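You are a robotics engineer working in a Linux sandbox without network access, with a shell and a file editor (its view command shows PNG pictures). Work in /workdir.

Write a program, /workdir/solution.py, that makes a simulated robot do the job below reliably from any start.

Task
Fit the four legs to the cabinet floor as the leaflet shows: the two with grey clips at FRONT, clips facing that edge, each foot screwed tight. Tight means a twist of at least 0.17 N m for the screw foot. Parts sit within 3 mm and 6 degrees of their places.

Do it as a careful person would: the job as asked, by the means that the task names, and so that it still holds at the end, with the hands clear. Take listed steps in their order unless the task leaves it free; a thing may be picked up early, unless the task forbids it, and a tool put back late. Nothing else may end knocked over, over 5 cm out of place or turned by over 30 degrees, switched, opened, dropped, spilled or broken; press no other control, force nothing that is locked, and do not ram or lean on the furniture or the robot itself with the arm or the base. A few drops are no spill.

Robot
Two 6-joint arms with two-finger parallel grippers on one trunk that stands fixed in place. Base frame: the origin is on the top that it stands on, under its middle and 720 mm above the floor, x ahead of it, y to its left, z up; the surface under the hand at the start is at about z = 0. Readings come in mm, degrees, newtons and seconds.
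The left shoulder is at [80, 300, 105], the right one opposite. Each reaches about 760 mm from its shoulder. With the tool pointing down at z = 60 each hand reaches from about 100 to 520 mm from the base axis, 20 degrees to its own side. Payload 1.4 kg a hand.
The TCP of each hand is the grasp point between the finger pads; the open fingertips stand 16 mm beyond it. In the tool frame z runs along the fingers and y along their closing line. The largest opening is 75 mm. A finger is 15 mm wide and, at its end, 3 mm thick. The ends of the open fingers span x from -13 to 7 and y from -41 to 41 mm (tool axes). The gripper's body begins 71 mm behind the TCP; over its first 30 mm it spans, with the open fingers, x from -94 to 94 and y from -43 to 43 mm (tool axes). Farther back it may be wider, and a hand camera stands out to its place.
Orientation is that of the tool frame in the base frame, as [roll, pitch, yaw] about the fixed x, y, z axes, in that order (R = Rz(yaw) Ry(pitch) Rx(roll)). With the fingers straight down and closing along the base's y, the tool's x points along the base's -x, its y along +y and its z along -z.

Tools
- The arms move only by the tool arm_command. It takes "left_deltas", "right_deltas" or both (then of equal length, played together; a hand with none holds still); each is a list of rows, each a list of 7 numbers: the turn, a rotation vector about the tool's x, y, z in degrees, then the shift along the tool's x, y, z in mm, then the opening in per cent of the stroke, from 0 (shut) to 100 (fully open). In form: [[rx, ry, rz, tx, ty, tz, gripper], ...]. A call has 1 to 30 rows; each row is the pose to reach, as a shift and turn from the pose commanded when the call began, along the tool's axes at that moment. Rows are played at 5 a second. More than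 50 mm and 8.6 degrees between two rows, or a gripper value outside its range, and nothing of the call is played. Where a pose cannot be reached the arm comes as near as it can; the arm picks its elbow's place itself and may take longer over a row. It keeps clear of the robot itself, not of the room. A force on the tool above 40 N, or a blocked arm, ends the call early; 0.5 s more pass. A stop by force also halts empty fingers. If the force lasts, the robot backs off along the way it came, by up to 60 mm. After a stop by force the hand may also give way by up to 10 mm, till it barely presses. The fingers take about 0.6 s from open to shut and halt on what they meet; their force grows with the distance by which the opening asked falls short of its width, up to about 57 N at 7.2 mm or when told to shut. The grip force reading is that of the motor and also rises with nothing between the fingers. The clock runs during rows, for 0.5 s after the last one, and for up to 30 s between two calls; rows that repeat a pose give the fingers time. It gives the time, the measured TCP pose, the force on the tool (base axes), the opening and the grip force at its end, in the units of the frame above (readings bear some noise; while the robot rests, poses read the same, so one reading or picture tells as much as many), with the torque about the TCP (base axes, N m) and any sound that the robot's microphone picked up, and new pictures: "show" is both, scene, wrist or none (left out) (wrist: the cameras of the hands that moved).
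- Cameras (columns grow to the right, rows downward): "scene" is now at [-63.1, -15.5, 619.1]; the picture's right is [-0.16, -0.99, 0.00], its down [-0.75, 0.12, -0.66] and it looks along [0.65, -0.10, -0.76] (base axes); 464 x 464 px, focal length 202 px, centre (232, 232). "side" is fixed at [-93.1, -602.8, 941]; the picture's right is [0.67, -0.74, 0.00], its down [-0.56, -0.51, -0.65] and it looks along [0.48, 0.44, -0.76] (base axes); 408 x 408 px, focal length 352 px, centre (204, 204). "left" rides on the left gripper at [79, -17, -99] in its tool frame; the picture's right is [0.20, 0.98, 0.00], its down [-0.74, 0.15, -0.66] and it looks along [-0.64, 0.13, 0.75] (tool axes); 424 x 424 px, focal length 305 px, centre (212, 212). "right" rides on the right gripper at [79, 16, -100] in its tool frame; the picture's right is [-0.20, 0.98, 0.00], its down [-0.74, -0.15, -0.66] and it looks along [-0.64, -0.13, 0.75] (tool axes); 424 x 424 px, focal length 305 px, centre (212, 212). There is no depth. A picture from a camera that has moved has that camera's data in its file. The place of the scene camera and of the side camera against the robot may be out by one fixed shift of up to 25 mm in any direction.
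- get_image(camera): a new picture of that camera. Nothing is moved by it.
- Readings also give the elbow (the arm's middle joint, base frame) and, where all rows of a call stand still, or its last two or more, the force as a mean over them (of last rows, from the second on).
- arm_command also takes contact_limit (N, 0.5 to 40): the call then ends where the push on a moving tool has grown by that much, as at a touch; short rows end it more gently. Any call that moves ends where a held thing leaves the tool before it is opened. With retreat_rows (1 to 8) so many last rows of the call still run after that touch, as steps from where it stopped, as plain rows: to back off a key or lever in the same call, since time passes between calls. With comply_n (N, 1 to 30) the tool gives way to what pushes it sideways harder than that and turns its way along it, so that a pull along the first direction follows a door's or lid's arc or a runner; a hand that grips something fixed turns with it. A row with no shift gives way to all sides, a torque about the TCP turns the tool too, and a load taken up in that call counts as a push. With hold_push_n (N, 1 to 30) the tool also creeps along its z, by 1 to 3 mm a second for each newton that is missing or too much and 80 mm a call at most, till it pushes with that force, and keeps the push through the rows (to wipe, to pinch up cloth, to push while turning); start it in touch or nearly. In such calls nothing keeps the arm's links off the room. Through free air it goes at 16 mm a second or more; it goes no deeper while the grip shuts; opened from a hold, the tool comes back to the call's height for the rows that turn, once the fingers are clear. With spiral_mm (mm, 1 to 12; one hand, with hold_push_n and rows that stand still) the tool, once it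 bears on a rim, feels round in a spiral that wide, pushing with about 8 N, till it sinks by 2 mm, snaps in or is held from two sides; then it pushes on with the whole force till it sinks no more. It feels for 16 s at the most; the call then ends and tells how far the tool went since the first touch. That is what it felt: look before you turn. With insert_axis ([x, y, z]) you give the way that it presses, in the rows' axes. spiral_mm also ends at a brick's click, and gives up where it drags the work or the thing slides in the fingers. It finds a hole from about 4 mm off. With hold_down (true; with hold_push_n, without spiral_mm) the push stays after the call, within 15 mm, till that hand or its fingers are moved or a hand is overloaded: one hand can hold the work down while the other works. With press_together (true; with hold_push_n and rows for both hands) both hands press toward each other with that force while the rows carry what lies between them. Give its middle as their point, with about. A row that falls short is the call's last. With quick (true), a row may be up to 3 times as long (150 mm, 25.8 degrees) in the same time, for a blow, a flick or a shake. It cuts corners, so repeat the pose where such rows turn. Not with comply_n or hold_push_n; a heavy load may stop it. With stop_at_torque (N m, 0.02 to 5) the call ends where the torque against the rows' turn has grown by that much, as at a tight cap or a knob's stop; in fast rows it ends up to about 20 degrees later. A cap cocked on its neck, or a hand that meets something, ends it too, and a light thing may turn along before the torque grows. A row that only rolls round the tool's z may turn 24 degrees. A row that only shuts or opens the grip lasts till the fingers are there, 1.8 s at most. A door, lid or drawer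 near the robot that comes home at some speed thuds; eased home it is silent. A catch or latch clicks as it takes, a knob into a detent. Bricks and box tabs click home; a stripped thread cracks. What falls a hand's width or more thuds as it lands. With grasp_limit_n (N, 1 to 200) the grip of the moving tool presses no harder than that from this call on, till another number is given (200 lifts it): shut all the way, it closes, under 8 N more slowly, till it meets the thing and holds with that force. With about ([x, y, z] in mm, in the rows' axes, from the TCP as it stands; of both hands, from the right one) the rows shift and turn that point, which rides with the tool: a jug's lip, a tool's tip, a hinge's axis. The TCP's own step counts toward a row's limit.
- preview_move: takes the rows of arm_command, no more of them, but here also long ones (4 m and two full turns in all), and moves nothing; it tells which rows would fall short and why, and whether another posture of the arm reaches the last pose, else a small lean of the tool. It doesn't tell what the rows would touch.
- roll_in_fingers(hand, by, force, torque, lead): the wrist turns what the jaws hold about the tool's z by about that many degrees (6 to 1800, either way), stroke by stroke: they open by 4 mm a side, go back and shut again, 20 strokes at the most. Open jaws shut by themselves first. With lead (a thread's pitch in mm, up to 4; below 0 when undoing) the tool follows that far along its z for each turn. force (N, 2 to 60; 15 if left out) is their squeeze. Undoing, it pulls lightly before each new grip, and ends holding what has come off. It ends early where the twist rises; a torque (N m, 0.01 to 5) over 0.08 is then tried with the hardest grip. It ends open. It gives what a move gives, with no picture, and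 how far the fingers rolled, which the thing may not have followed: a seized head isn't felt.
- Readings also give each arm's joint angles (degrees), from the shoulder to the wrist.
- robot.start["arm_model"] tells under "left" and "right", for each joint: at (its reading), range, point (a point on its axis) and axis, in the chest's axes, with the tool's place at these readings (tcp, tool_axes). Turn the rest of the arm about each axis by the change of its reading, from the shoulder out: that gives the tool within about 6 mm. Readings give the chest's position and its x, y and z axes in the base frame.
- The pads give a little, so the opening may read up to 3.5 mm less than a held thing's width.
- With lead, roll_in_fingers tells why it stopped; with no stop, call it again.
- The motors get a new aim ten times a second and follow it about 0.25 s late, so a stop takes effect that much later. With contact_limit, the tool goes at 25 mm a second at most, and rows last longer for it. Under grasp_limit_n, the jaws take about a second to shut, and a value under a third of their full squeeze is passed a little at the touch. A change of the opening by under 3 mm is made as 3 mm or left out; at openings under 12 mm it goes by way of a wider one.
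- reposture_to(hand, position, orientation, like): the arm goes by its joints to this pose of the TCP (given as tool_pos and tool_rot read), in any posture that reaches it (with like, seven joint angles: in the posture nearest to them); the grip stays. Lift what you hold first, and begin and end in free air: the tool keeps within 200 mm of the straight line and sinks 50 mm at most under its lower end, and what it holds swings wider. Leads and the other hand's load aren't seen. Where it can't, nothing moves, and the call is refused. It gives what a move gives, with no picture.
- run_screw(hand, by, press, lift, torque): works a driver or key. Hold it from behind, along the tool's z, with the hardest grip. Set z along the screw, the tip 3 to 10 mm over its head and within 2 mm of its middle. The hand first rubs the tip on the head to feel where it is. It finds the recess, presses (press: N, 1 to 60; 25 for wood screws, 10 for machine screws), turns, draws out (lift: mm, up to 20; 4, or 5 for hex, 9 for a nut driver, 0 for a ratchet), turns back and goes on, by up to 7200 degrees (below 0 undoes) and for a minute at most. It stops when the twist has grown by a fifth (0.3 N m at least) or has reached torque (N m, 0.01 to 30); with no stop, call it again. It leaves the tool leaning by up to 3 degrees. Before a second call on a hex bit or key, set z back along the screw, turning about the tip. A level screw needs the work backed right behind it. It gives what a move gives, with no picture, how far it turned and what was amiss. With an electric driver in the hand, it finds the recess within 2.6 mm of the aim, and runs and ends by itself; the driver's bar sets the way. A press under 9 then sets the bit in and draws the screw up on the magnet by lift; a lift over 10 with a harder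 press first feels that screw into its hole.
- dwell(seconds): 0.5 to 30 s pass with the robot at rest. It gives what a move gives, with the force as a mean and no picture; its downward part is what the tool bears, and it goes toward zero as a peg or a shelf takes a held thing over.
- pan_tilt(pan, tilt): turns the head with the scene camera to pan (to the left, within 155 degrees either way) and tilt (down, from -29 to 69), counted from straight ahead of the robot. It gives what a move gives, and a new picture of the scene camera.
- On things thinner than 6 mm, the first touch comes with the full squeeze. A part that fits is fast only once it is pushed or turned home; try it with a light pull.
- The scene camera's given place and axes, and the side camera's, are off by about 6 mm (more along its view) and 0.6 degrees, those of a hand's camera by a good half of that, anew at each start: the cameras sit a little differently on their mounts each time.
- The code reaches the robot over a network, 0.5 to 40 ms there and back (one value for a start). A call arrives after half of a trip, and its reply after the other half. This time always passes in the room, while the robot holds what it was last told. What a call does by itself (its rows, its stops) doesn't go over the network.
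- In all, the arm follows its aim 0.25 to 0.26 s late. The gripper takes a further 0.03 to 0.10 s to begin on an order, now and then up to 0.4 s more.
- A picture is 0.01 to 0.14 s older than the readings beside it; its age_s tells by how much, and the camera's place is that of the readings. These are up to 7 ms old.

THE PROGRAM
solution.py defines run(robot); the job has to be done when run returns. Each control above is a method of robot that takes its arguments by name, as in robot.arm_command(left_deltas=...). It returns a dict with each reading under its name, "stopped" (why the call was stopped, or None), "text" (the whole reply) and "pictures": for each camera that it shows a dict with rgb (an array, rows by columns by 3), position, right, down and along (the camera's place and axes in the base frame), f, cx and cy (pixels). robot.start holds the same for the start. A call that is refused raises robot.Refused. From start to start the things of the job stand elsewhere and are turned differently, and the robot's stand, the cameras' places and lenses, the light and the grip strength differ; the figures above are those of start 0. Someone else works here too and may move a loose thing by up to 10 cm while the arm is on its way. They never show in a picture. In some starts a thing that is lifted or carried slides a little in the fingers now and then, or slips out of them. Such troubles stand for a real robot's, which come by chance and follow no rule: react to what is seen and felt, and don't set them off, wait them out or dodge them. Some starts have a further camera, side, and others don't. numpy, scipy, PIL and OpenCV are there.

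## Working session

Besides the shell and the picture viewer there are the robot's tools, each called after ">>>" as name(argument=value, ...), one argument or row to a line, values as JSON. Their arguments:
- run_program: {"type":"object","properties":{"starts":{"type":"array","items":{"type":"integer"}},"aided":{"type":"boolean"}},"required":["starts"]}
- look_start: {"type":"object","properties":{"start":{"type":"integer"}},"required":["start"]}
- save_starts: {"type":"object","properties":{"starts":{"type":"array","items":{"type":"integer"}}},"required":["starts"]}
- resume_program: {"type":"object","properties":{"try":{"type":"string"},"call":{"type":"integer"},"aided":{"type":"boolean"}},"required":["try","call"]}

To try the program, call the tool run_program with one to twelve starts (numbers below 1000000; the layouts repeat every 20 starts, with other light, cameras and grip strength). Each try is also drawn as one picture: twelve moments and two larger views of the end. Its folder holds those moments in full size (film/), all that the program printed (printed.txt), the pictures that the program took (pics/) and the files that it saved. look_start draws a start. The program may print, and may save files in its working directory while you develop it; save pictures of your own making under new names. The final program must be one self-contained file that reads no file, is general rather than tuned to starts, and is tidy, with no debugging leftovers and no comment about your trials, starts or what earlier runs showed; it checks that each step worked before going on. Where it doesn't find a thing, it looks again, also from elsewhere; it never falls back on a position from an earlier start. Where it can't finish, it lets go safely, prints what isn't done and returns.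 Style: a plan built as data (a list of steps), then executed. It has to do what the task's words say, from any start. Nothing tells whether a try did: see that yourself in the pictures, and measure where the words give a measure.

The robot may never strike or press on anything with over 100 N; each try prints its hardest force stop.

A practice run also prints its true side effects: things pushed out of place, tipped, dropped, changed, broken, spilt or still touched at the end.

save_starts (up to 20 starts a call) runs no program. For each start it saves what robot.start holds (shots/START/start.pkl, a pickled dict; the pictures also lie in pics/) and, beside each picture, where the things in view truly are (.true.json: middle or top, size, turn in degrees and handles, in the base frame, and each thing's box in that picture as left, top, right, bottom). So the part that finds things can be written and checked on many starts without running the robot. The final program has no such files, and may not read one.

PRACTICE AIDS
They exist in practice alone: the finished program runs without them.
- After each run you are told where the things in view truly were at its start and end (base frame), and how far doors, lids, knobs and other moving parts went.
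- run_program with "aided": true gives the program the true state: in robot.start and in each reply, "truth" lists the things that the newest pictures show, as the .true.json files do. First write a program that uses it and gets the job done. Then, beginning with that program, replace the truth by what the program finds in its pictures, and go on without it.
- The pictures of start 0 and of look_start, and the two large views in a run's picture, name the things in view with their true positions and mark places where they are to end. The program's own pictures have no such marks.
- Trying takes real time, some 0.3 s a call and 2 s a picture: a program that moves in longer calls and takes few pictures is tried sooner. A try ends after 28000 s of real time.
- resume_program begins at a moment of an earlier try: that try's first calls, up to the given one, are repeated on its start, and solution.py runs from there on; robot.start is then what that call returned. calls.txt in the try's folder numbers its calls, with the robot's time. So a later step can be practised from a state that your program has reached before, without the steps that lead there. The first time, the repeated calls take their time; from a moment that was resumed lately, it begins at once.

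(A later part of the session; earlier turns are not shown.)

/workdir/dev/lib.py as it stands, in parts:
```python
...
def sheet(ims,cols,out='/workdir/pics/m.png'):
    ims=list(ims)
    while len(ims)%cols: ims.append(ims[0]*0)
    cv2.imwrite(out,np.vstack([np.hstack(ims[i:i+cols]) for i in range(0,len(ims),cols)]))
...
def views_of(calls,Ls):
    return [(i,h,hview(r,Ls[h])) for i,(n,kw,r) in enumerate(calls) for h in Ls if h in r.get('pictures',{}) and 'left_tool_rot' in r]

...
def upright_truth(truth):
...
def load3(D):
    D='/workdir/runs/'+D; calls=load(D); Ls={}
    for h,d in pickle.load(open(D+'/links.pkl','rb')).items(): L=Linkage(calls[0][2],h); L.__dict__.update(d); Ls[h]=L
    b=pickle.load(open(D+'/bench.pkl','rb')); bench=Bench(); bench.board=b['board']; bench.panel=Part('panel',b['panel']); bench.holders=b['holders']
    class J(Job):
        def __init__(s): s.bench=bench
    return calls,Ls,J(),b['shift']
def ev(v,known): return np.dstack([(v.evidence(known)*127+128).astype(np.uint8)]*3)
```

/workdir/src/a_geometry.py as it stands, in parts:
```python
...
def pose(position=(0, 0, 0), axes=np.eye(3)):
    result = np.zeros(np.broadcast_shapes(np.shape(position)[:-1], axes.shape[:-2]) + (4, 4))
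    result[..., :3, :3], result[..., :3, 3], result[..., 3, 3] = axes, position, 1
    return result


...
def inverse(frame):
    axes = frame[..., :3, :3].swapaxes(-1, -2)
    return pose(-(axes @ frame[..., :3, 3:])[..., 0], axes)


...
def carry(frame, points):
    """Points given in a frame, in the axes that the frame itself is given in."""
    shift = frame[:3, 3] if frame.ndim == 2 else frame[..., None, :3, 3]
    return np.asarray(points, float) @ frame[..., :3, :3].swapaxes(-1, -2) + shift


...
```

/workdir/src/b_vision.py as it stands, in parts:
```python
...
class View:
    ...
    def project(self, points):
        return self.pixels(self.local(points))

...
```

```bash
cd /workdir && cat src/e_grasps.py; cat dev/t12.py; cat dev/lib.py; cat dev/trace.py dev/noscrew.py
```

```text
# ---------------------------------------------------------------------------- choosing grasps

# Where a part may be taken: height on its axis, and width. It is fitted only when held at the first.
HANDLES = {"clip leg": [(73, 31.8)], "plain leg": [(73, 31.8), (50, 31.8)], "foot": [(HEAD_MIDDLE, 50.8), (10, 20)]}
SAME_AFTER = {"clip leg": 360, "plain leg": 90, "foot": 10}      # a turn about its axis that changes nothing
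REST_TILTS = {"clip leg": (0, 90), "plain leg": (0, 90), "foot": (58, 80, 100)}      # at which it may be put down
SPINS = np.arange(0, 360, 10)
LEANS, SHALLOWS = lattice(np.arange(-175, 180, 10), (0, 5, 10)).T      # against the part's axis; mm short of it
BEST_LEAN, FITTING = 24, (LEANS >= 10) & (LEANS <= 45)
HOVER, LIFT, SPARE, LEAST_EASE, ENOUGH_EASE = 45.0, 35.0, 24.0, 1.5, 11.0

# tool: the hand's pose in the part's frame; fits: whether it takes the part to its seat or only turns it
Grasp = namedtuple("Grasp", "worth arm tool width fits")


def grips_at(height):
    """The hand's poses in a part's frame for each of LEANS and SHALLOWS, before any spin about its axis."""
    return hand_pose((0, 0, height), 0, LEANS) @ pose(2 * X - np.multiply.outer(SHALLOWS, Z))


def grip_ease(arm, frames, grips, width, lift=LIFT):
    """For each pose of a part and each grip, how freely the open hand can come, go and lift there."""
    tools = frames[..., None, :, :] @ grips
    ease = np.minimum(arm.ease(tools, min(width + SPARE, STROKE)), ENOUGH_EASE)
    for away in (drawn_back(tools, HOVER), raised(tools, lift)):
        chosen = ease > LEAST_EASE
        ease[chosen] = np.minimum(ease[chosen], arm.ease(away[chosen], min(width + SPARE, STROKE)))
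    return np.where(ease > LEAST_EASE, ease, -np.inf)


def pick_ease(arm, part, grips, width):
    """As grip_ease for each spin about the part's axis, where the shut fingers touch only the handle."""
    balls = np.vstack([finger_balls(width + 1), BODY_BALLS])
    gaps = clearance(carry(turned(SPINS)[:, None] @ grips, balls[:, :3]), balls[:, 3],
                     [(np.eye(4), solid) for solid in part.solids])
    return np.where(gaps > 0, grip_ease(arm, part.pose @ turned(SPINS), grips, width), -np.inf)


def swing_cost(arm, frames, grips):
    tools = frames[:, None] @ grips
    return 0.03 * abs(wrapped(heading_of(tools[..., :3, 1]) - 90 - arm.radial(tools[..., :3, 3])))


def seat_ease(arm, seats, grips, width):
    return grip_ease(arm, seats, grips, width, 2 * LIFT) - swing_cost(arm, seats, grips)


def fitting_grasp(arm, part, seat):
    """The best grasp that takes a part straight to its seat."""
    height, width = HANDLES[part.kind][0]
    grips = grips_at(height)[FITTING]
    pick = pick_ease(arm, part, grips, width) - swing_cost(arm, part.pose @ turned(SPINS), grips)
    place = seat_ease(arm, seat @ turned(SPINS), grips, width)
    worth = pick[:, None] + place - 0.2 * abs(LEANS[FITTING] - BEST_LEAN) - 0.5 * SHALLOWS[FITTING]
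    worth[(SPINS - SPINS[:, None]) % SAME_AFTER[part.kind] != 0] = -np.inf
    spin, _, grip = np.unravel_index(worth.argmax(), worth.shape)
    return Grasp(worth.max(), arm, turned(SPINS[spin]) @ grips[grip], width, True)


def fitting_pose(arm, seat):
    """Of the ways round in which the arm's load may go into its seat, the easiest."""
    part, hold, width = arm.load
    seats = seat @ turned(np.arange(0, 360, SAME_AFTER[part.kind]))
    worth = seat_ease(arm, seats, inverse(hold)[None], width)[:, 0]
    if worth.max() == -np.inf:
        raise Mishap(f"the {part.kind} cannot be fitted from this grasp")
    return seats[worth.argmax()]


def free_spots(arm, part, count=4):
    """Flat places with nothing near, in the middle of the arm's reach."""
    bench = arm.bench
    spots = carry(bench.board, lattice(np.arange(-179, 100, 12), np.arange(-360, 361, 12), [0]))
    heights = bench.ground(spots[:, None] + ring(42, 0, count=12))
    spots[:, 2] = heights[:, 0]
    things = [(frame, solid) for frame, solid in bench.things() if frame is not part.pose]
    room = clearance(spots[:, None] + 12 * Z, 0, things, 80)
    cost = abs(length(spots - arm.link.base * [1, 1, 0]) - 270) - 3 * room
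    cost[(np.ptp(heights, axis=1) > 0) | (room < 45)] = np.inf
    chosen = []
    while len(chosen) < count and cost.min() < np.inf:
        chosen.append(spots[cost.argmin()])
        cost[length(spots - chosen[-1]) < 55] = np.inf
    if not chosen:
        raise Mishap(f"there is no room to put the {part.kind} down")
    return np.array(chosen)


def grounded(part, frames, heights):
    return raised(frames, heights - carry(frames, part.corners)[..., 2].min(-1))


def resting_places(arm, part):
    """Poses to put a part down in, the floor's height there, and how far each is from a fitting grasp."""
    spots = free_spots(arm, part)
    index, headings, tilts, rolls = lattice(range(len(spots)), SPINS[::2], REST_TILTS[part.kind], (0, 180)).T
    spots = spots[index.astype(int)]
    frames = pose(spots) @ turned(headings) @ turned(tilts, Y) @ turned(rolls) @ pose(-part.core)
    frames = grounded(part, frames, spots[:, 2])
    height, width = HANDLES[part.kind][0]
    shallow = SHALLOWS == SHALLOWS.max()
    ease = grip_ease(arm, frames, grips_at(height)[shallow], width)
    remote = np.minimum(abs(wrapped(LEANS[shallow] - BEST_LEAN)) - ease, 180).min(1)
    return frames, spots[:, 2], np.repeat(remote.reshape(-1, 2).min(1), 2)


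def turning_grasp(arm, part):
    """The best grasp for putting a part down elsewhere, nearer to the way it is fitted."""
    options = [Grasp(-np.inf, arm, None, None, False)]
    places = None
    for height, width in HANDLES[part.kind]:
        grips = grips_at(height)
        pick = pick_ease(arm, part, grips, width)
        for grip in np.flatnonzero(pick.max(0) > 0):
            places = places or resting_places(arm, part)
            down = grip_ease(arm, places[0], grips[grip, None], width)[:, 0] - 0.5 * places[2]
            worth = 2 * pick[:, grip].max() + down.max() - 0.8 * SHALLOWS[grip]
            options.append(Grasp(worth, arm, turned(SPINS[pick[:, grip].argmax()]) @ grips[grip], width, False))
    return max(options, key=lambda grasp: grasp.worth)


def resting_pose(arm):
    """The best pose to put the arm's load down in."""
    part, tool = arm.load.part, inverse(arm.load.hold)
    frames, heights, remote = resting_places(arm, part)
    frames = grounded(part, frames @ turned(90 - heading_of(tool[:3, 1])), heights)
    worth = grip_ease(arm, frames, tool[None], arm.load.width)[:, 0] - 0.5 * remote
    if worth.max() == -np.inf:
        raise Mishap(f"the {part.kind} cannot be put down from this grasp")
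    return frames[worth.argmax()]


def centred(hold, height):
    """A part's pose in the tool frame once the closing fingers have squared and centred it."""
    pivot = pose(carry(hold, height * Z))
    squared = pose(pivot[:3, 3] * [1, 0, 1], rotation(np.degrees(np.cross(hold[:3, 2], hold[:3, 2] * [1, 0, 1]))))
    return squared @ inverse(pivot) @ hold


def on_head(foot, headings):
    """The hand's poses on a foot's head, a little low so that it leads the thread."""
    return hand_pose(carry(foot.pose, (HEAD_MIDDLE - 1) * Z), headings, BEST_LEAN) @ pose((3, 0, 1))


def stroke_range(arm, foot):
    """The headings between which an arm can turn a foot clockwise."""
    headings = arm.radial(foot.place) + np.arange(90, -91, -5)
    ease = arm.ease(on_head(foot, headings), STROKE)
    stretches = [(last - first, ease[first:last + 1].min(), headings[first], headings[last])
                 for first in range(len(headings)) for last in range(first, min(first + 25, len(headings)))
                 if ease[first:last + 1].min() > 4]
    return max(stretches, default=(0, 0, 0, 0))[2:]
from lib import *
_f=fit_part; last=[]
def fit_part(*a,**k):
    r=_f(*a,**k); last.append(r.support); return r
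import lib; lib.fit_part=fit_part
for D in sys.argv[1:]:
    calls,Ls,job,shift=load3(D); vs=views_of(calls,Ls); b=job.bench
    for side,h in((-1,'right'),(1,'left')):
        it=iter([v for i,hh,v in vs if hh==h][6:10])
        class A: look_at=lambda s,*a: next(it)
        job.arm_for=lambda p:A(); rec=Job.recognise
        def r2(views,kind,*a):
            last.clear(); p=rec(job,views,kind,*a); print(f"{kind[0]}{max(last):.2f}",end=('/%.2f '%filled_share(views,p,b.known) if p else ' ')+('| ' if kind=='foot' else '')); return p
        job.recognise=r2; job.take_stock(side); print()
    tr=upright_truth(calls[0][2]['truth']); tp=[p for p in tr if p.kind=='panel'][0]; M=tp.pose@inverse(b.panel.pose)
    print(D,[(p.kind[0],min((carry(M,p.place)-t.place for t in tr if t.kind==p.kind),key=length).round(1).tolist()) for p in b.parts])
import glob,pickle,sys,time
sys.path.insert(0,'/workdir/dev')
exec(''.join(open(f).read() for f in sorted(glob.glob('/workdir/src/[a-y]_*.py'))))
np.set_printoptions(suppress=True,linewidth=200,precision=2)
def draw(view,items,others=(),k=1.5,crop=None,gamma=.7):
    im=(255*(view.rgb[:,:,::-1]/255.)**gamma).astype(np.uint8); x0,y0,x1,y1=crop or (0,0,*view.size)
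    im=cv2.resize(im[y0:y1,x0:x1],None,fx=k,fy=k,interpolation=cv2.INTER_CUBIC)
    for part,frame,held in items:
        e=Sketch(view,part,frame,others,held).edges()
        if not len(e.points): continue
        p=view.project(e.points); off,w=view.find_edges(p,e.normals,e.signs,e.channels,2)
        for a,o,ww in zip(p,off,w): cv2.circle(im,tuple(((a+.5-[x0,y0])*k*16-8).astype(int)),14,(0,255,0) if ww>.3 and abs(o)<1 else (0,0,255),-1,cv2.LINE_AA,4)
    return im
def sheet(ims,cols,out='/workdir/pics/m.png'):
    ims=list(ims)
    while len(ims)%cols: ims.append(ims[0]*0)
    cv2.imwrite(out,np.vstack([np.hstack(ims[i:i+cols]) for i in range(0,len(ims),cols)]))
def load(D,h=None):
    calls=pickle.load(open(D+'/rec.pkl','rb'))
    if h is None: return calls
    L=Linkage(calls[0][2],h); L.__dict__.update(pickle.load(open(D+'/link.pkl','rb'))); return calls,L
def hview(r,L):
    T=L.true_pose(r); v=View(r['pictures'][L.hand],T@L.mount,T,r[L.hand+'_width'],getattr(L,'white',None)); v.tool=T; return v

def wire(view,part,crop,k=4,gamma=.55):
    im=(255*(view.rgb[:,:,::-1]/255.)**gamma).astype(np.uint8); x0,y0,x1,y1=crop
    im=cv2.copyMakeBorder(im,200,200,200,200,0)
    im=cv2.resize(im[y0+200:y1+200,x0+200:x1+200],None,fx=k,fy=k,interpolation=cv2.INTER_CUBIC); raw=im.copy()
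    for s in SHAPES[part.kind].solids:
        p=view.project(carry(part.pose,s.corners)); hull=cv2.convexHull(((p+.5-[x0,y0])*k*16-8).astype(np.int32)); cv2.polylines(im,[hull],True,(0,255,0),1,cv2.LINE_AA,4)
    return raw,im

def load2(D):
    calls=load(D); Ls={}
    for h in('left','right'):
        L=Linkage(calls[0][2],h); L.__dict__.update(pickle.load(open(f'{D}/link{h}.pkl','rb'))); Ls[h]=L
    panel=[p for p in upright_truth(calls[0][2]['truth']) if p.kind=='panel'][0]
    for h in Ls: Ls[h].white=np.median(np.vstack([panel_colours(v,panel,np.arange(-40,41,4),np.arange(-40,41,4)) for i,hh,v in views_of(calls[:13],Ls) if hh==h]),0)
    return calls,Ls
def views_of(calls,Ls):
    return [(i,h,hview(r,Ls[h])) for i,(n,kw,r) in enumerate(calls) for h in Ls if h in r.get('pictures',{}) and 'left_tool_rot' in r]

def boxes_on(v,boxes,crop=None,k=2,gamma=.75):
    im=(255*(v.rgb[:,:,::-1]/255.)**gamma).astype(np.uint8); x0,y0,x1,y1=crop or (0,0,*v.size)
    im=cv2.resize(im[y0:y1,x0:x1],None,fx=k,fy=k,interpolation=cv2.INTER_CUBIC)
    for c in boxes:
        for a in range(8):
            for b in (a^1,a^2,a^4):
                if b<a: continue
                p=c[a]+np.linspace(0,1,12)[:,None]*(c[b]-c[a]); l=v.local(p); p=v.pixels(l[l[:,2]>20])
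                if len(p)>1: cv2.polylines(im,[((p+.5-[x0,y0])*k*16-8).astype(np.int32)],False,(0,0,255) if a&4 and b&4 else (255,255,0),1,cv2.LINE_AA,4)
    return im

NAMES={'cabinet floor panel':'panel','plain leg':'plain leg','plinth clip leg':'clip leg','screw foot':'foot'}
def upright_truth(truth):
    out=[]
    for t in truth:
        k=NAMES.get(t['name'])
        if k and t['tilt']<3:
            S=turned(t['yaw']+90.); c=np.array(t['centre'],float)+(k=='clip leg')*4.6*S[:3,0]
            out.append(Part(k,pose((c[0],c[1],0 if k=='panel' else c[2]-(21.2 if k=='foot' else 45)))@S))
    return out

def load3(D):
    D='/workdir/runs/'+D; calls=load(D); Ls={}
    for h,d in pickle.load(open(D+'/links.pkl','rb')).items(): L=Linkage(calls[0][2],h); L.__dict__.update(d); Ls[h]=L
    b=pickle.load(open(D+'/bench.pkl','rb')); bench=Bench(); bench.board=b['board']; bench.panel=Part('panel',b['panel']); bench.holders=b['holders']
    class J(Job):
        def __init__(s): s.bench=bench
    return calls,Ls,J(),b['shift']
def ev(v,known): return np.dstack([(v.evidence(known)*127+128).astype(np.uint8)]*3)


# ======================= development tracing (not part of the final program)
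import pickle,time,traceback
np.set_printoptions(suppress=True,linewidth=220,precision=1)
LOG=open('log.txt','w')
def log(*a): print(*a,file=LOG,flush=True)
NAMES={'cabinet floor panel':'panel','plain leg':'plain leg','plinth clip leg':'clip leg','screw foot':'foot'}
class Rec:
    def __init__(s,robot): s.robot=robot; s.start=robot.start; s.Refused=robot.Refused; s.calls=[('start',{},robot.start)]; s.links={}
    def __getattr__(s,n):
        def f(**kw):
            r=getattr(s.robot,n)(**kw); s.calls.append((n,kw,r)); return r
        return f
def extra(r): return ' | '.join(l for l in r['text'].split('\n') if not l.startswith(('left_','right_','chest','head','clock','stopped')) and 'joints allow' not in l)
DEV={}
def _send(f):
    def g(s,aims,show='none',**o):
        try: return f(s,aims,show,**o)
        finally:
            r=s.reading;n=s.hand; e=step_between(aims[-1],read_pose(r,n))
            log(f"  {len(s.robot.calls)-1} {n[0]} t{r['clock']:.0f} rows {len(aims)} at",s.pose[:3,3],'hd %.0f'%wrapped(heading_of(s.pose[:3,1])-90),'err %.1f %.1f'%(length(e[:3]),length(e[3:])),'F',r[n+'_ft_force'],'Mz',r[n+'_moment'][2],'w',r[n+'_width'],o or '',r['stopped'] or '',extra(r))
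    return g
Arm.send=_send(Arm.send)
def _wrap(owner,name,show=lambda r:''):
    f=getattr(owner,name) if owner else globals()[name]
    def g(*a,**k):
        t=time.process_time(); brief=[x.kind if isinstance(x,Part) else x for x in a if isinstance(x,(str,int,Part))]
        if owner: log('>',name,*brief)
        try: r=f(*a,**k)
        except Mishap as e: log('MISHAP',name,e); raise
        log('<',name,*brief,show(r),'cpu %.1f'%(time.process_time()-t)); return r
    setattr(owner,name,g) if owner else globals().__setitem__(name,g)
def desc(p): return p and f"{p.kind} at {p.place} tilt {tilt_of(p.pose):.0f} axis hd {heading_of(p.pose[:3,2]):.0f} yaw {heading_of(p.pose[:3,0]):.1f}"
def _fit(f):
    def g(views,part,others,spread,pivot=None,held=False,search=False):
        r=f(views,part,others,spread,pivot,held,search); pv=pose(part.place) if pivot is None else pivot
        if not DEV.get('quiet'): log('   fit',part.kind,len(views),'held' if held else '','support %.2f'%r.support,r.count,'moved',step_between(pv,r.pose@inverse(part.pose)@pv))
        return r
    return g
fit_part=_fit(fit_part)
for n in('find_work','measure_arm','take_stock','count_parts','find_front','fit','screw','inspect','check_panel','search','pick','insert','put_down'): _wrap(Job,n)
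_wrap(Job,'lower',str); _wrap(Job,'confirm',str); _wrap(Job,'tighten',str); _wrap(Job,'recognise',desc)
_wrap(Job,'choose_grasp',lambda g:f"{g.arm.hand} worth {g.worth:.1f} at {g.tool[:3,3]} lean {180-tilt_of(g.tool):.0f} fits {g.fits}")
_wrap(None,'find_spots',lambda r:np.array(r).round().tolist()); _wrap(None,'stroke_range',lambda r:np.array(r)); _wrap(None,'resting_pose',lambda r:f'{r[:3,3]} tilt {tilt_of(r):.0f}')
_wrap(Linkage,'calibrate',str)
def _attempt(f):
    def g(s,step):
        DEV['job']=s; log('=====',step.name); step=step._replace(action=getattr(Job,step.action.__name__))
        r=f(s,step)
        if step.name=='count the parts':
            off=[np.array(t['centre']) for t in s.robot.start.get('truth',[]) if NAMES.get(t['name'])=='panel']
            DEV['shift']=(off[0]-s.bench.panel.place)*[1,1,0] if off else 0
            log('SHIFT',DEV['shift'])
            for p in s.bench.parts: log('PART',desc(p),'true frame',p.pose[:3,3]+DEV['shift'])
        return r
    return g
Job.attempt=_attempt(Job.attempt)
def true_near(r,kind,p):
    c=[t for t in r.get('truth',[]) if NAMES.get(t['name'])==kind]
    return min(c,key=lambda t:length(np.array(t['centre'])-p)) if c else None
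def centre(part,frame=None): return carry(part.pose if frame is None else frame,{'foot':(0,0,21.3),'plain leg':(0,0,45),'clip leg':(-4.7,0,45)}[part.kind])+DEV.get('shift',0)
def versus(r,part,frame=None):
    c=centre(part,frame); t=true_near(r,part.kind,c)
    return t and f"est-true {c-t['centre']} tilt {tilt_of(part.pose if frame is None else frame):.1f} true tilt {t['tilt']} yaw {t['yaw']} true at {t['centre']}"
def _hold(f):
    def g(s,arm):
        before=arm.load.part.pose; f(s,arm); p=arm.load.part
        log('HOLD',p.kind,'blind',versus(arm.reading,p,before)); log('HOLD',p.kind,'seen ',versus(arm.reading,p),'tip moved',p.pose[:3,3]-before[:3,3])
    return g
Job.check_hold=_hold(Job.check_hold)
def _search(f):
    def g(s,part):
        f(s,part); log('FOUND',desc(part),versus(s.working.reading,part))
    return g
Job.search=_search(Job.search)
_run=run
def run(robot):
    robot=Rec(robot)
    try: _run(robot)
    except Exception: log(traceback.format_exc()); raise
    finally:
        pickle.dump(robot.calls,open('rec.pkl','wb')); job=DEV['job']
        pickle.dump({h:{**a.link.__dict__,'white':a.white} for h,a in job.arms.items()},open('links.pkl','wb'))
        pickle.dump({'board':job.bench.board,'panel':job.bench.panel and job.bench.panel.pose,'holders':job.bench.holders,'shift':DEV.get('shift')},open('bench.pkl','wb'))
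PLAN[:]=[s for s in PLAN if s.action.__name__!='screw']
```

```bash
cd /workdir && cat src/f_job.py
```

```text
# ---------------------------------------------------------------------------- the job

# Views, as the side to look from, the lean of the hand and the distance.
MEASURING_VIEWS = [(0, 15, 300), (45, 10, 270), (10, 0, 250), (-45, 15, 300), (-10, 25, 320)]
SEARCHING_VIEWS = [(-55, 0, 270), (0, -15, 270), (55, 0, 270)]
SNUG, TIGHT = 0.15, 0.55      # N m; the job asks for 0.17, and the joints' friction shows in the reading
GOOD_SUPPORT = 0.5            # share of a fitted outline that must lie on edges in the picture


def holder_poses(kind, spot, board):
    """Poses of a part in a holder near a spot. The holders hide the pegs, but are square to the board."""
    x, y, spins = lattice((-12, 0, 12), (-12, 0, 12), SPINS[::3] if kind == "clip leg" else [0]).T
    return pose(np.c_[spot[0] + x, spot[1] + y, np.full(len(x), BOARD_TOP)], board[:3, :3]) @ turned(spins)


def any_poses(part, spot):
    """Poses of a part that lies near a spot in any way."""
    random = np.random.default_rng(0)
    axes = Rotation.random(600, random_state=0).as_matrix()
    return pose(spot + random.normal(size=(600, 3)) * [12, 12, 6], axes) @ pose(-part.core)


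def lookalikes(part):
    """Poses of a part whose outlines differ little from the present one's."""
    ends = [np.eye(4), pose(2 * part.core) @ turned(180, X)]
    spins = turned(np.arange(0, SAME_AFTER[part.kind], 30))
    return np.concatenate([part.pose @ end @ spins for end in ends[:1 if part.kind == "foot" else 2]])


class Job:
    def __init__(self, robot):
        self.robot, self.bench = robot, Bench()
        self.arms = {hand: Arm(robot, hand, self.bench) for hand in ("left", "right")}
        left, right = self.arms.values()
        left.other, right.other = right, left
        self.working = None        # the arm that is away from its parking place
        self.panel_views = []
        self.allotted = {}         # the part for each (kind, socket)

    def use(self, arm):
        if self.working is arm.other:
            arm.other.park()
        self.working = arm
        return arm

    def arm_for(self, point):
        """The arm that holds something, or else the one that is best placed for a point."""
        return self.use(min(self.arms.values(), key=lambda arm: length(point - arm.link.base)
                            - 60 * (arm is self.working) - 1000 * bool(arm.load)))

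    # -- the panel

    def locate_panel(self):
        """Finds the panel to within a few cm with the head camera, turning the head until it does."""
        for pan, tilt in ((0, 55), (-25, 55), (25, 55), (0, 35)):
            picture = self.robot.pan_tilt(pan=pan, tilt=tilt)["pictures"]["scene"]
            frame, score = find_panel(View(picture))
            if score > 0.6:
                return frame
        raise Mishap("the panel is not in sight")

    def find_work(self):
        self.bench.board = self.locate_panel()
        self.bench.panel = Part("panel", self.bench.board)

    def measure_arm(self, hand):
        """Finds the errors in an arm's readings from views of the panel."""
        arm, panel = self.use(self.arms[hand]), self.bench.panel
        aim = panel.place + 35 * unit((arm.link.base - panel.place) * [1, 1, 0])
        readings = []
        for side in MEASURING_VIEWS:
            arm.look_at(aim, *side)
            readings.append(arm.reading)
        mount, root = fit_mount([View(reading["pictures"][hand]) for reading in readings], arm.link.mount)
        arm.link.mount, sightings = mount, []
        for reading in readings:
            view = arm.view(reading)
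            fit = fit_part([view], panel, [], (3, 3, 3, 16, 16, 8), pose(view.camera[:3, 3]), search=True)
            if fit.support > 0.75 and fit.count > 200:
                sightings.append((reading, panel.pose @ inverse(fit.pose) @ view.camera))
        if len(sightings) < 4 or arm.link.calibrate(sightings, mount, root).max() > 3:
            raise Mishap(f"the views of the {hand} hand do not agree")
        views = [arm.view(reading) for reading in readings]
        middle = np.arange(-40, 41, 4)
        arm.white = np.median(np.vstack([panel_colours(view, panel, middle, middle) for view in views]), axis=0)
        self.panel_views += views

    def find_front(self):
        """The FRONT edge is the one with the print beside it."""
        panel = self.bench.panel
        near, far = (ink_near_edge(self.panel_views, panel, side) for side in (-1, 1))
        if abs(near - far) < 0.08:
            arm = self.arm_for(panel.place)
            self.panel_views = [arm.look_at(panel.place, *side) for side in SEARCHING_VIEWS]
            raise Mishap("the print on the panel cannot be made out")
        panel.pose = panel.pose @ turned(180 * (far > near))

    def check_panel(self, arm):
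        """Measures the panel's place anew, as it is loose."""
        bench = self.bench
        views = [arm.look_at(bench.panel.place, *side) for side in MEASURING_VIEWS[:1]]
        fit = self.fit_panel(views, arm)
        if fit.support < 0.65:
            frame = self.locate_panel()
            bench.move_panel(frame @ turned(180 * (frame[:3, 0] @ bench.panel.pose[:3, 0] < 0)))
            views = [arm.look_at(bench.panel.place, *side) for side in MEASURING_VIEWS[:2]]
            fit = self.fit_panel(views, arm)
            if fit.support < 0.65:
                raise Mishap("the panel is not where it was")
        bench.move_panel(pose(fit.pose[:3, 3] * [1, 1, 0]) @ turned(heading_of(fit.pose[:3, 0])))

    def fit_panel(self, views, arm):
        others = self.bench.parts + ([arm.load.part] if arm.load else [])
        return fit_part(views, self.bench.panel, others, (0.02, 0.02, 2, 8, 8, 0.1), search=True)

    # -- finding parts

    def recognise(self, views, kind, starts, spread, chains):
        """A part of this kind fitted to the views from the best of some poses, or None if it isn't there."""
        known, fits = self.bench.known, []
        for frame in match_silhouette(views, known, Part(kind, starts[0]), starts, spread, chains):
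            fits.append(fit_part(views, Part(kind, frame), known, np.minimum(spread, (8, 8, 8, 4, 4, 4))))
        best = best_fit(fits)
        part = Part(kind, best.pose)
        return part if best.support > GOOD_SUPPORT and filled_share(views, part, known) > 0.7 else None

    def take_stock(self, side):
        """Finds the parts that stand in their holders on one side of the panel."""
        bench = self.bench
        aim = carry(bench.board, (20, side * (PANEL_HALF[1] + 110), BOARD_TOP + 25))
        arm = self.arm_for(aim)
        views = [arm.look_at(aim, *view) for view in SEARCHING_VIEWS + MEASURING_VIEWS[:1]]
        for spot in find_spots(views, bench.known, aim, 10):
            if any(length((spot - part.place)[:2]) < 35 for part in bench.parts):
                continue
            found = [self.recognise(views, kind, holder_poses(kind, spot, bench.board),
                                    (0.01, 0.01, 15 if kind == "clip leg" else 0.01, 6, 6, 0.5), 3) for kind in KIT]
            if any(found):
                evidence = [view.evidence(bench.known) for view in views]
                part = max(filter(None, found), key=lambda part: covered(views, evidence, part, part.pose[None]))
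                bench.parts.append(part)
                bench.holders.append(carry(inverse(bench.board), part.place)[:2])

    def count_parts(self):
        """Searches for whatever the kit lacks, and anew for a kind of which there seem to be too many."""
        bench = self.bench
        found = Counter(part.kind for part in bench.parts)
        bench.parts = [part for part in bench.parts if found[part.kind] <= KIT[part.kind]]
        for kind in (Counter(KIT) - Counter(part.kind for part in bench.parts)).elements():
            self.search(Part(kind, bench.board))
        bench.astray = False

    def search(self, part):
        """Finds a part in whatever way it lies: first where it was last known, then farther and farther off."""
        bench = self.bench
        bench.astray = True
        aims = carry(bench.board, lattice((-140, 0, 140), np.arange(-420, 421, 140), [20]))
        aims = [part.place * [1, 1, 0] + 30 * Z, *sorted(aims, key=lambda aim: length(aim - part.place))]
        tried = []
        while aims:
            aim = aims.pop(0)
            if any(length((aim - earlier)[:2]) < 45 for earlier in tried):
                continue
            tried.append(aim)
            arm = self.arm_for(aim)
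            views = [arm.look_at(aim, *view) for view in SEARCHING_VIEWS]
            spots = find_spots(views, bench.known, aim, 3)
            for spot in spots:
                found = length((spot - aim)[:2]) < 70 and self.identify(views, part, spot)
                if found:
                    part.pose = found.pose
                    bench.parts.append(part)
                    bench.astray = False
                    return
            aims = spots + aims if len(tried) < 30 else []
        raise Mishap(f"the {part.kind} is nowhere to be seen")

    def identify(self, views, part, spot):
        starts = np.concatenate([part.pose[None], any_poses(part, spot)])
        rough = Part(part.kind, match_silhouette(views, self.bench.known, part, starts, (20, 20, 20, 7, 7, 7), 10)[0])
        starts = lookalikes(rough)
        return self.recognise(views, part.kind, starts, (8, 8, 8, 3, 3, 3), min(len(starts), 8))

    # -- fitting parts

    def pick(self, part, grasp):
        arm, bench = self.use(grasp.arm), self.bench
        arm.opening = min(grasp.width + SPARE, STROKE)
        arm.travel(drawn_back(part.pose @ grasp.tool, HOVER), show="wrist")
        fit = fit_part([arm.view()], part, bench.known, (1, 1, 3, 3, 3, 0.7), search=True)
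        bench.parts.remove(part)
        if fit.support < GOOD_SUPPORT or length(carry(fit.pose, part.core) - part.place) > 8:
            raise Mishap(f"the {part.kind} is not where it was")
        part.pose = fit.pose
        target = part.pose @ grasp.tool
        arm.settle(drawn_back(target, HOVER))
        arm.glide(target, contact_limit=10)
        if length(step_between(arm.pose, target)) < 4:
            arm.settle(target, contact_limit=10)
        arm.grip(0)
        if abs(arm.width + 1 - grasp.width) > 4:
            arm.grip(grasp.width + SPARE)
            arm.glide(drawn_back(arm.pose, HOVER))
            raise Mishap(f"the fingers missed the {part.kind}")
        arm.load = Load(part, centred(inverse(arm.pose) @ part.pose, grasp.tool[2, 3]), arm.width)
        arm.glide(raised(arm.pose, LIFT))

    def check_hold(self, arm):
        """Measures how the load sits in the fingers, where it may have slid."""
        part, view = arm.load.part, arm.view()
        pivot = pose(arm.pose[:3, 3]) @ turned(heading_of(arm.pose[:3, 1]) - 90)
        steady = fit_part([view], part, self.bench.known, (0.5, 1, 2, 0.7, 0.3, 0.7), pivot, held=True)
        slid = max((fit_part([view], Part(part.kind, part.pose @ turned(spin)), self.bench.known,
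                             (2, 8, 8, 5, 0.7, 7), pivot, held=True, search=True)
                    for spin in ((0, -30, 30) if part.kind == "plain leg" else (0,))), key=lambda fit: fit.support)
        fit = slid if slid.support > steady.support + 0.1 else steady
        if fit.support > 0.4:
            part.pose = fit.pose
            arm.load = arm.load._replace(hold=inverse(arm.pose) @ fit.pose)

    def lower(self, arm, seat, depth):
        """Lowers the load into a hole, feeling about where it meets the rim. Returns whether it is in."""
        part, hold = arm.load.part, inverse(arm.load.hold)
        above = raised(seat, depth + 6) @ hold
        arm.glide(above)
        arm.settle(above)
        arm.glide(raised(seat, -3) @ hold, pace=4, contact_limit=10)
        if part.pose[2, 3] - seat[2, 3] > depth / 2:
            phase = np.linspace(0, 2 * np.pi, 38)
            size = 3 * np.sin(phase / 2)
            steps = np.c_[0 * phase, 0 * phase, 2 * size * np.sin(5 * phase),
                          size * np.cos(3 * phase), size * np.sin(3 * phase), np.full(38, -3)]
            arm.follow(arm.reach(part.pose @ nudge(steps) @ hold), in_touch=True)
        if 2.5 < part.pose[2, 3] - seat[2, 3] < depth - 1.5:
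            arm.glide(raised(arm.pose, seat[2, 3] - part.pose[2, 3] - 3), pace=4, contact_limit=15)
        return abs(part.pose[2, 3] - seat[2, 3]) < min(depth / 2, 5)

    def insert(self, arm, socket):
        part = arm.load.part
        depth, viewing = (PLAIN_STEM, 36) if part.kind == "foot" else (PEG_LENGTH, 62)
        for _ in range(3):
            seat = self.bench.seat(part.kind, socket)
            arm.travel(raised(fitting_pose(arm, seat), viewing) @ inverse(arm.load.hold), show="wrist")
            self.check_hold(arm)
            seat = fitting_pose(arm, seat)
            if self.lower(arm, seat, depth):
                self.release(arm)
                part.pose = seat
                return
            arm.glide(raised(arm.pose, LIFT))
            self.check_panel(arm)
        raise Mishap(f"the {part.kind} does not go in")

    def release(self, arm):
        arm.let_go(arm.load.width + SPARE)
        arm.glide(drawn_back(arm.pose, HOVER), show="wrist")

    def put_down(self, arm):
        target = resting_pose(arm) @ inverse(arm.load.hold)
        arm.travel(raised(target, LIFT))
        arm.glide(raised(target, -3), pace=5, contact_limit=5)
        self.release(arm)

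    def sits_at(self, part, seat):
        """Whether a part's pose is that of a seat, as nearly as the pictures can tell."""
        spin = wrapped(heading_of((inverse(seat) @ part.pose)[:3, 0]), SAME_AFTER[part.kind])
        turned_right = abs(spin) < 6 or part.kind != "clip leg"
        return length(part.place - carry(seat, part.core)) < 4.5 and tilt_of(part.pose) < 6 and turned_right

    def confirm(self, views, part, seat, spread=(1, 1, 3, 1.5, 1.5, 3)):
        """Whether the views show a part at a seat."""
        fit = fit_part(views, part, self.bench.known, spread)
        return fit.support > GOOD_SUPPORT and self.sits_at(Part(part.kind, fit.pose), seat)

    def fit(self, kind, socket):
        """Brings a part to its seat, by as many grasps as the way it lies asks for."""
        bench = self.bench
        if (kind, socket) not in self.allotted:
            spare = [part for part in bench.parts if part.kind == kind and part not in self.allotted.values()]
            seat = bench.seat(kind, socket)
            self.allotted[kind, socket] = min(spare, key=lambda part: length(part.place - seat[:3, 3]))
        part = self.allotted[kind, socket]
        for _ in range(6):
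            if self.working.load:
                self.put_down(self.working)
            if part not in bench.parts:
                self.search(part)
                self.check_panel(self.working)
            seat = bench.seat(kind, socket)
            if self.sits_at(part, seat):
                part.pose = seat @ turned(heading_of((inverse(seat) @ part.pose)[:3, 0]))
                bench.seated[kind, socket] = part
                return
            grasp = self.choose_grasp(part, seat)
            self.pick(part, grasp)
            if grasp.fits:
                self.insert(grasp.arm, socket)
                if self.confirm([grasp.arm.view()], part, part.pose):
                    bench.parts.append(part)
        raise Mishap(f"the {kind} is not in its place yet")

    def choose_grasp(self, part, seat):
        self.arm_for(part.place)
        for options in ((fitting_grasp(arm, part, seat) for arm in self.arms.values()),
                        (turning_grasp(arm, part) for arm in self.arms.values())):
            grasp = max(options, key=lambda grasp: grasp.worth - 0.02 * length(part.place - grasp.arm.link.base))
            if grasp.worth > -np.inf:
                return grasp
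        self.bench.parts.remove(part)
        raise Mishap(f"the {part.kind} lies where no hand can take it")

    # -- screwing

    def run_down(self, arm, foot, first, last, lowest):
        """Turns a foot by one stroke, slowly near its seat. Returns whether the twist rose."""
        pace = 7.5 if foot.pose[2, 3] > lowest + 2 else 3.0
        headings = np.linspace(first, last, int((first - last) / pace) + 1)[1:]
        sinking = np.maximum((headings - first) / 360 * PITCH, lowest - foot.pose[2, 3])
        stopped = arm.follow(arm.reach(raised(on_head(foot, headings), sinking)), in_touch=True, stop_at_torque=SNUG)
        reached = np.argmin(abs(wrapped(heading_of(arm.pose[:3, 1]) - 90 - headings)))
        foot.pose = raised(foot.pose, sinking[reached])
        return bool(stopped)

    def tighten(self, arm, foot, first, last, idle):
        """Turns a foot in small steps while it resists. Returns the twist that it took."""
        for heading in np.arange(first, last, -2.5)[1:]:
            arm.follow(arm.reach(on_head(foot, [heading])), in_touch=True, rest=2)
            if arm.twist - idle > TIGHT or (first - heading > 25 and arm.twist - idle < SNUG):
                break
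        return arm.twist - idle

    def screw(self, socket):
        bench, foot = self.bench, self.bench.seated["foot", socket]
        ranges = {arm: stroke_range(arm, foot) for arm in (self.working, self.working.other)}
        arm = self.use(max(ranges, key=lambda arm: min(ranges[arm][0] - ranges[arm][1], 80)))
        first, last = ranges[arm]
        if first - last < 25:
            raise Mishap("no hand can turn the foot")
        lowest = bench.seat("foot", socket)[2, 3] + PLAIN_STEM - STEM_LENGTH
        arm.opening = STROKE
        entry = on_head(foot, (first + last) / 2)
        arm.travel(drawn_back(entry, HOVER))
        arm.glide(entry)
        snug, twist = False, 0
        for _ in range(int(7 * 360 / (first - last))):
            arm.glide(on_head(foot, first))
            arm.settle(on_head(foot, first))
            idle = arm.twist
            arm.grip(0)
            if abs(arm.width + 1 - HANDLES["foot"][0][1]) > 4:
                break
            if snug:
                twist = self.tighten(arm, foot, first, last, idle)
                snug = twist > SNUG
            else:
                snug = self.run_down(arm, foot, first, last, lowest)
            arm.let_go()
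            if twist > TIGHT:
                break
        arm.let_go()
        arm.glide(on_head(foot, (first + last) / 2))
        arm.glide(drawn_back(arm.pose, HOVER), show="wrist")
        view = arm.view()
        self.check_panel(arm)
        seat = raised(bench.seat("foot", socket), PLAIN_STEM - STEM_LENGTH)
        if twist < TIGHT or not self.confirm([view], foot, seat, (1, 1, 3, 1, 1, 4)):
            raise Mishap("the foot is not screwed down tight")
        foot.pose = seat

    # -- ending

    def inspect(self):
        """Looks once more at every part."""
        bench = self.bench
        arm = self.arm_for(bench.panel.place)
        views = [arm.look_at(bench.panel.place + 50 * Z, *view) for view in SEARCHING_VIEWS]
        for (kind, socket), part in bench.seated.items():
            if not self.confirm(views, part, part.pose):
                raise Mishap(f"the {kind} at the {socket} is not seen in its place")

    def clear_away(self):
        for arm in self.arms.values():
            if arm.load:
                self.put_down(arm)
            arm.opening = STROKE
            arm.park()

    def attempt(self, step):
        """Carries a step out, several times if need be. Returns whether it worked."""
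        for _ in range(step.attempts):
            try:
                step.action(self, *step.arguments)
                return True
            except (Mishap, self.robot.Refused) as trouble:
                print(f"{step.name}: {trouble}")
                for arm in self.arms.values():
                    if arm.opening == 0 and not arm.load:
                        arm.grip(STROKE)
        return False


Step = namedtuple("Step", "name action arguments attempts", defaults=((), 3))
CLEAR_AWAY = Step("take the hands clear", Job.clear_away)
PLAN = [
    Step("find the panel", Job.find_work),
    Step("measure the right arm", Job.measure_arm, ("right",)),
    Step("find the parts on the right", Job.take_stock, (-1,)),
    Step("measure the left arm", Job.measure_arm, ("left",)),
    Step("find the parts on the left", Job.take_stock, (1,)),
    Step("count the parts", Job.count_parts, (), 2),
    Step("find the FRONT edge", Job.find_front),
    *[Step(f"fit the {kind} at the {socket}", Job.fit, (kind, socket), 8)
      for kind, socket in (("clip leg", "front left"), ("clip leg", "front right"),
                           ("plain leg", "rear right"), ("plain leg", "rear left"))],
    *[step for socket in ("rear left", "front left", "rear right", "front right")
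      for step in (Step(f"set the foot on the {socket} leg", Job.fit, ("foot", socket), 8),
                   Step(f"screw the {socket} foot tight", Job.screw, (socket,)))],
    Step("check all parts", Job.inspect, (), 2),
    CLEAR_AWAY,
]


def run(robot):
    job = Job(robot)
    for index, step in enumerate(PLAN):
        if not job.attempt(step):
            if job.working and step is not CLEAR_AWAY:
                job.attempt(CLEAR_AWAY)
            print("Not done: " + "; ".join(later.name for later in PLAN[index:-1] or [step]))
            return
    print("All four legs are fitted and their feet are tight.")
```

```bash
cd /workdir && sed -n 70,105p src/b_vision.py; ls runs; cat dev/fake.py; cat make.sh
```

```text
        return np.where(explained | self.gripper, 0, value).astype(np.float32)

    def find_edges(self, pixels, normals, signs, channels, reach):
        """Offset along each normal of the likeliest edge, and a weight for its contrast."""
        steps = np.arange(-reach - 1.5, reach + 1.51, 0.5)
        spots = (pixels[:, None, None] + steps[:, None, None] * normals[:, None, None]
                 + np.array([-1, 0, 1])[:, None] * (normals[:, ::-1] * [1, -1])[:, None, None])
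        profile = np.zeros(spots.shape[:2])
        for index, image in enumerate(self.channels):
            chosen = spots[channels == index]
            profile[channels == index] = map_coordinates(
                image, [chosen[..., 1], chosen[..., 0]], order=1, mode="nearest").mean(-1)
        slope = profile[:, 2:] - profile[:, :-2]
        slope = np.where(signs[:, None] == 0, abs(slope), slope * signs[:, None])
        before, at, after, steps = slope[:, :-2], slope[:, 1:-1], slope[:, 2:], steps[2:-2]
        score = at * (at >= before) * (at >= after) * np.exp(-0.6 * (steps / reach) ** 2)
        best = np.arange(len(pixels)), score.argmax(1)
        bend = np.minimum(before[best] - 2 * at[best] + after[best], -1e-6)
        offset = steps[best[1]] + np.clip(0.25 * (before[best] - after[best]) / bend, -0.5, 0.5)
        return offset, np.clip(at[best] / 12, 0, 1) * (score[best] > 3)


def camera_pose(picture):
    axes = np.array([picture["right"], picture["down"], picture["along"]]).T
    return pose(picture["position"], rotation(turn_of(axes)))


def fill(image, pixels, value):
    cv2.fillConvexPoly(image, cv2.convexHull(np.rint(pixels * 16).astype(np.int32)), value, shift=4)


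def outline(view, corners, spacing=3.5):
    """Points along the outline of a convex solid, with the outward normals in the picture."""
    local = view.local(corners)
    if local[:, 2].min() < 25:
        return np.zeros((0, 3)), np.zeros((0, 2))
002_start0
003_start0
003_start1
003_start10
003_start3
004_start0
005_start0
006_start0
007_start0
008_start0
009_start1
009_start10
009_start2
009_start3
009_start4
009_start5
009_start6
009_start7
009_start8
009_start9
010_start1
011_start2
011_start3
011_start4
011_start5
011_start6
011_start7
011_start8
011_start9
012_start0
013_start0
014_start1
014_start5
014_start9
from lib import *
import copy
class Fake:
    class Refused(Exception): pass
    def __init__(s,n=0):
        s.start=pickle.load(open(f'/workdir/shots/{n}/start.pkl','rb')); s.r=dict(s.start); s.L={h:Linkage(s.start,h) for h in('left','right')}; s.rows=0
    def arm_command(s,show='none',**k):
        r=dict(s.r)
        for h,L in s.L.items():
            if h+'_deltas' in k:
                rows=np.array(k[h+'_deltas']); s.rows+=len(rows); d=np.diff(np.vstack([np.zeros(6),rows[:,:6]]),axis=0)
                assert length(d[:,:3]).max()<8.6 and length(d[:,3:]).max()<50 and len(rows)<=30,(length(d[:,:3]).max(),length(d[:,3:]).max())
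                T=read_pose(r,h)@nudge(rows[-1,:6]); q,room=L.solve(T); a=np.zeros(7); a[JOINTS]=q
                r[h+'_joint angles']=a; r[h+'_tool_pos']=T[:3,3]; r[h+'_tool_rot']=Rotation.from_matrix(T[:3,:3]).as_euler('xyz',degrees=True)
        r['stopped']=None; s.r=r; return r
def make_job(n=0):
    rb=Fake(n); job=Job(rb); b=job.bench
    truth=load('/workdir/runs/011_start2')[0][2]['truth'] if n!=1 else load('/workdir/runs/010_start1')[0][2]['truth']
    parts=upright_truth(truth); b.panel=[p for p in parts if p.kind=='panel'][0]; b.board=b.panel.pose.copy(); b.parts=[p for p in parts if p.kind!='panel']
    b.holders=[carry(inverse(b.board),p.place)[:2] for p in b.parts]; b.astray=False
    return job
#!/bin/sh
cd /workdir && cat src/[a-y]_*.py "$@" > solution.py && python3 -m pyflakes solution.py 2>/dev/null | head; python3 -m py_compile solution.py
```

View /workdir/start0/pics/000_scene.png

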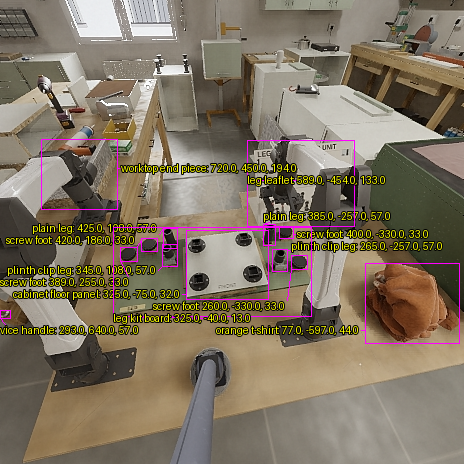

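```bash
cd /workdir/dev && cat > t13.py <<'E'
from lib import *
ims=[]
for D in sys.argv[1:]:
    calls,Ls,job,shift=load3(D); vs=views_of(calls,Ls); b=job.bench
    tr=upright_truth(calls[0][2]['truth']); tp=[p for p in tr if p.kind=='panel'][0]; M=b.panel.pose@inverse(tp.pose)
    views=[v for i,hh,v in vs if hh=='left'][6:10]
    for v in views:
        e=ev(v,b.known); im=(255*(v.rgb[:,:,::-1]/255.)**.7).astype(np.uint8)
        for p in tr:
            if p.kind=='plain leg':
                for s in p.solids:
                    px=v.project(carry(M@p.pose,s.corners)); cv2.polylines(e,[cv2.convexHull(px.astype(np.int32))],True,(0,0,255),1)
        ims+= [cv2.resize(np.vstack([im,e]),None,fx=.8,fy=.8,interpolation=cv2.INTER_AREA)]
sheet(ims,4)
E
python3 t13.py 014_start5
```

```text
(no output)
```

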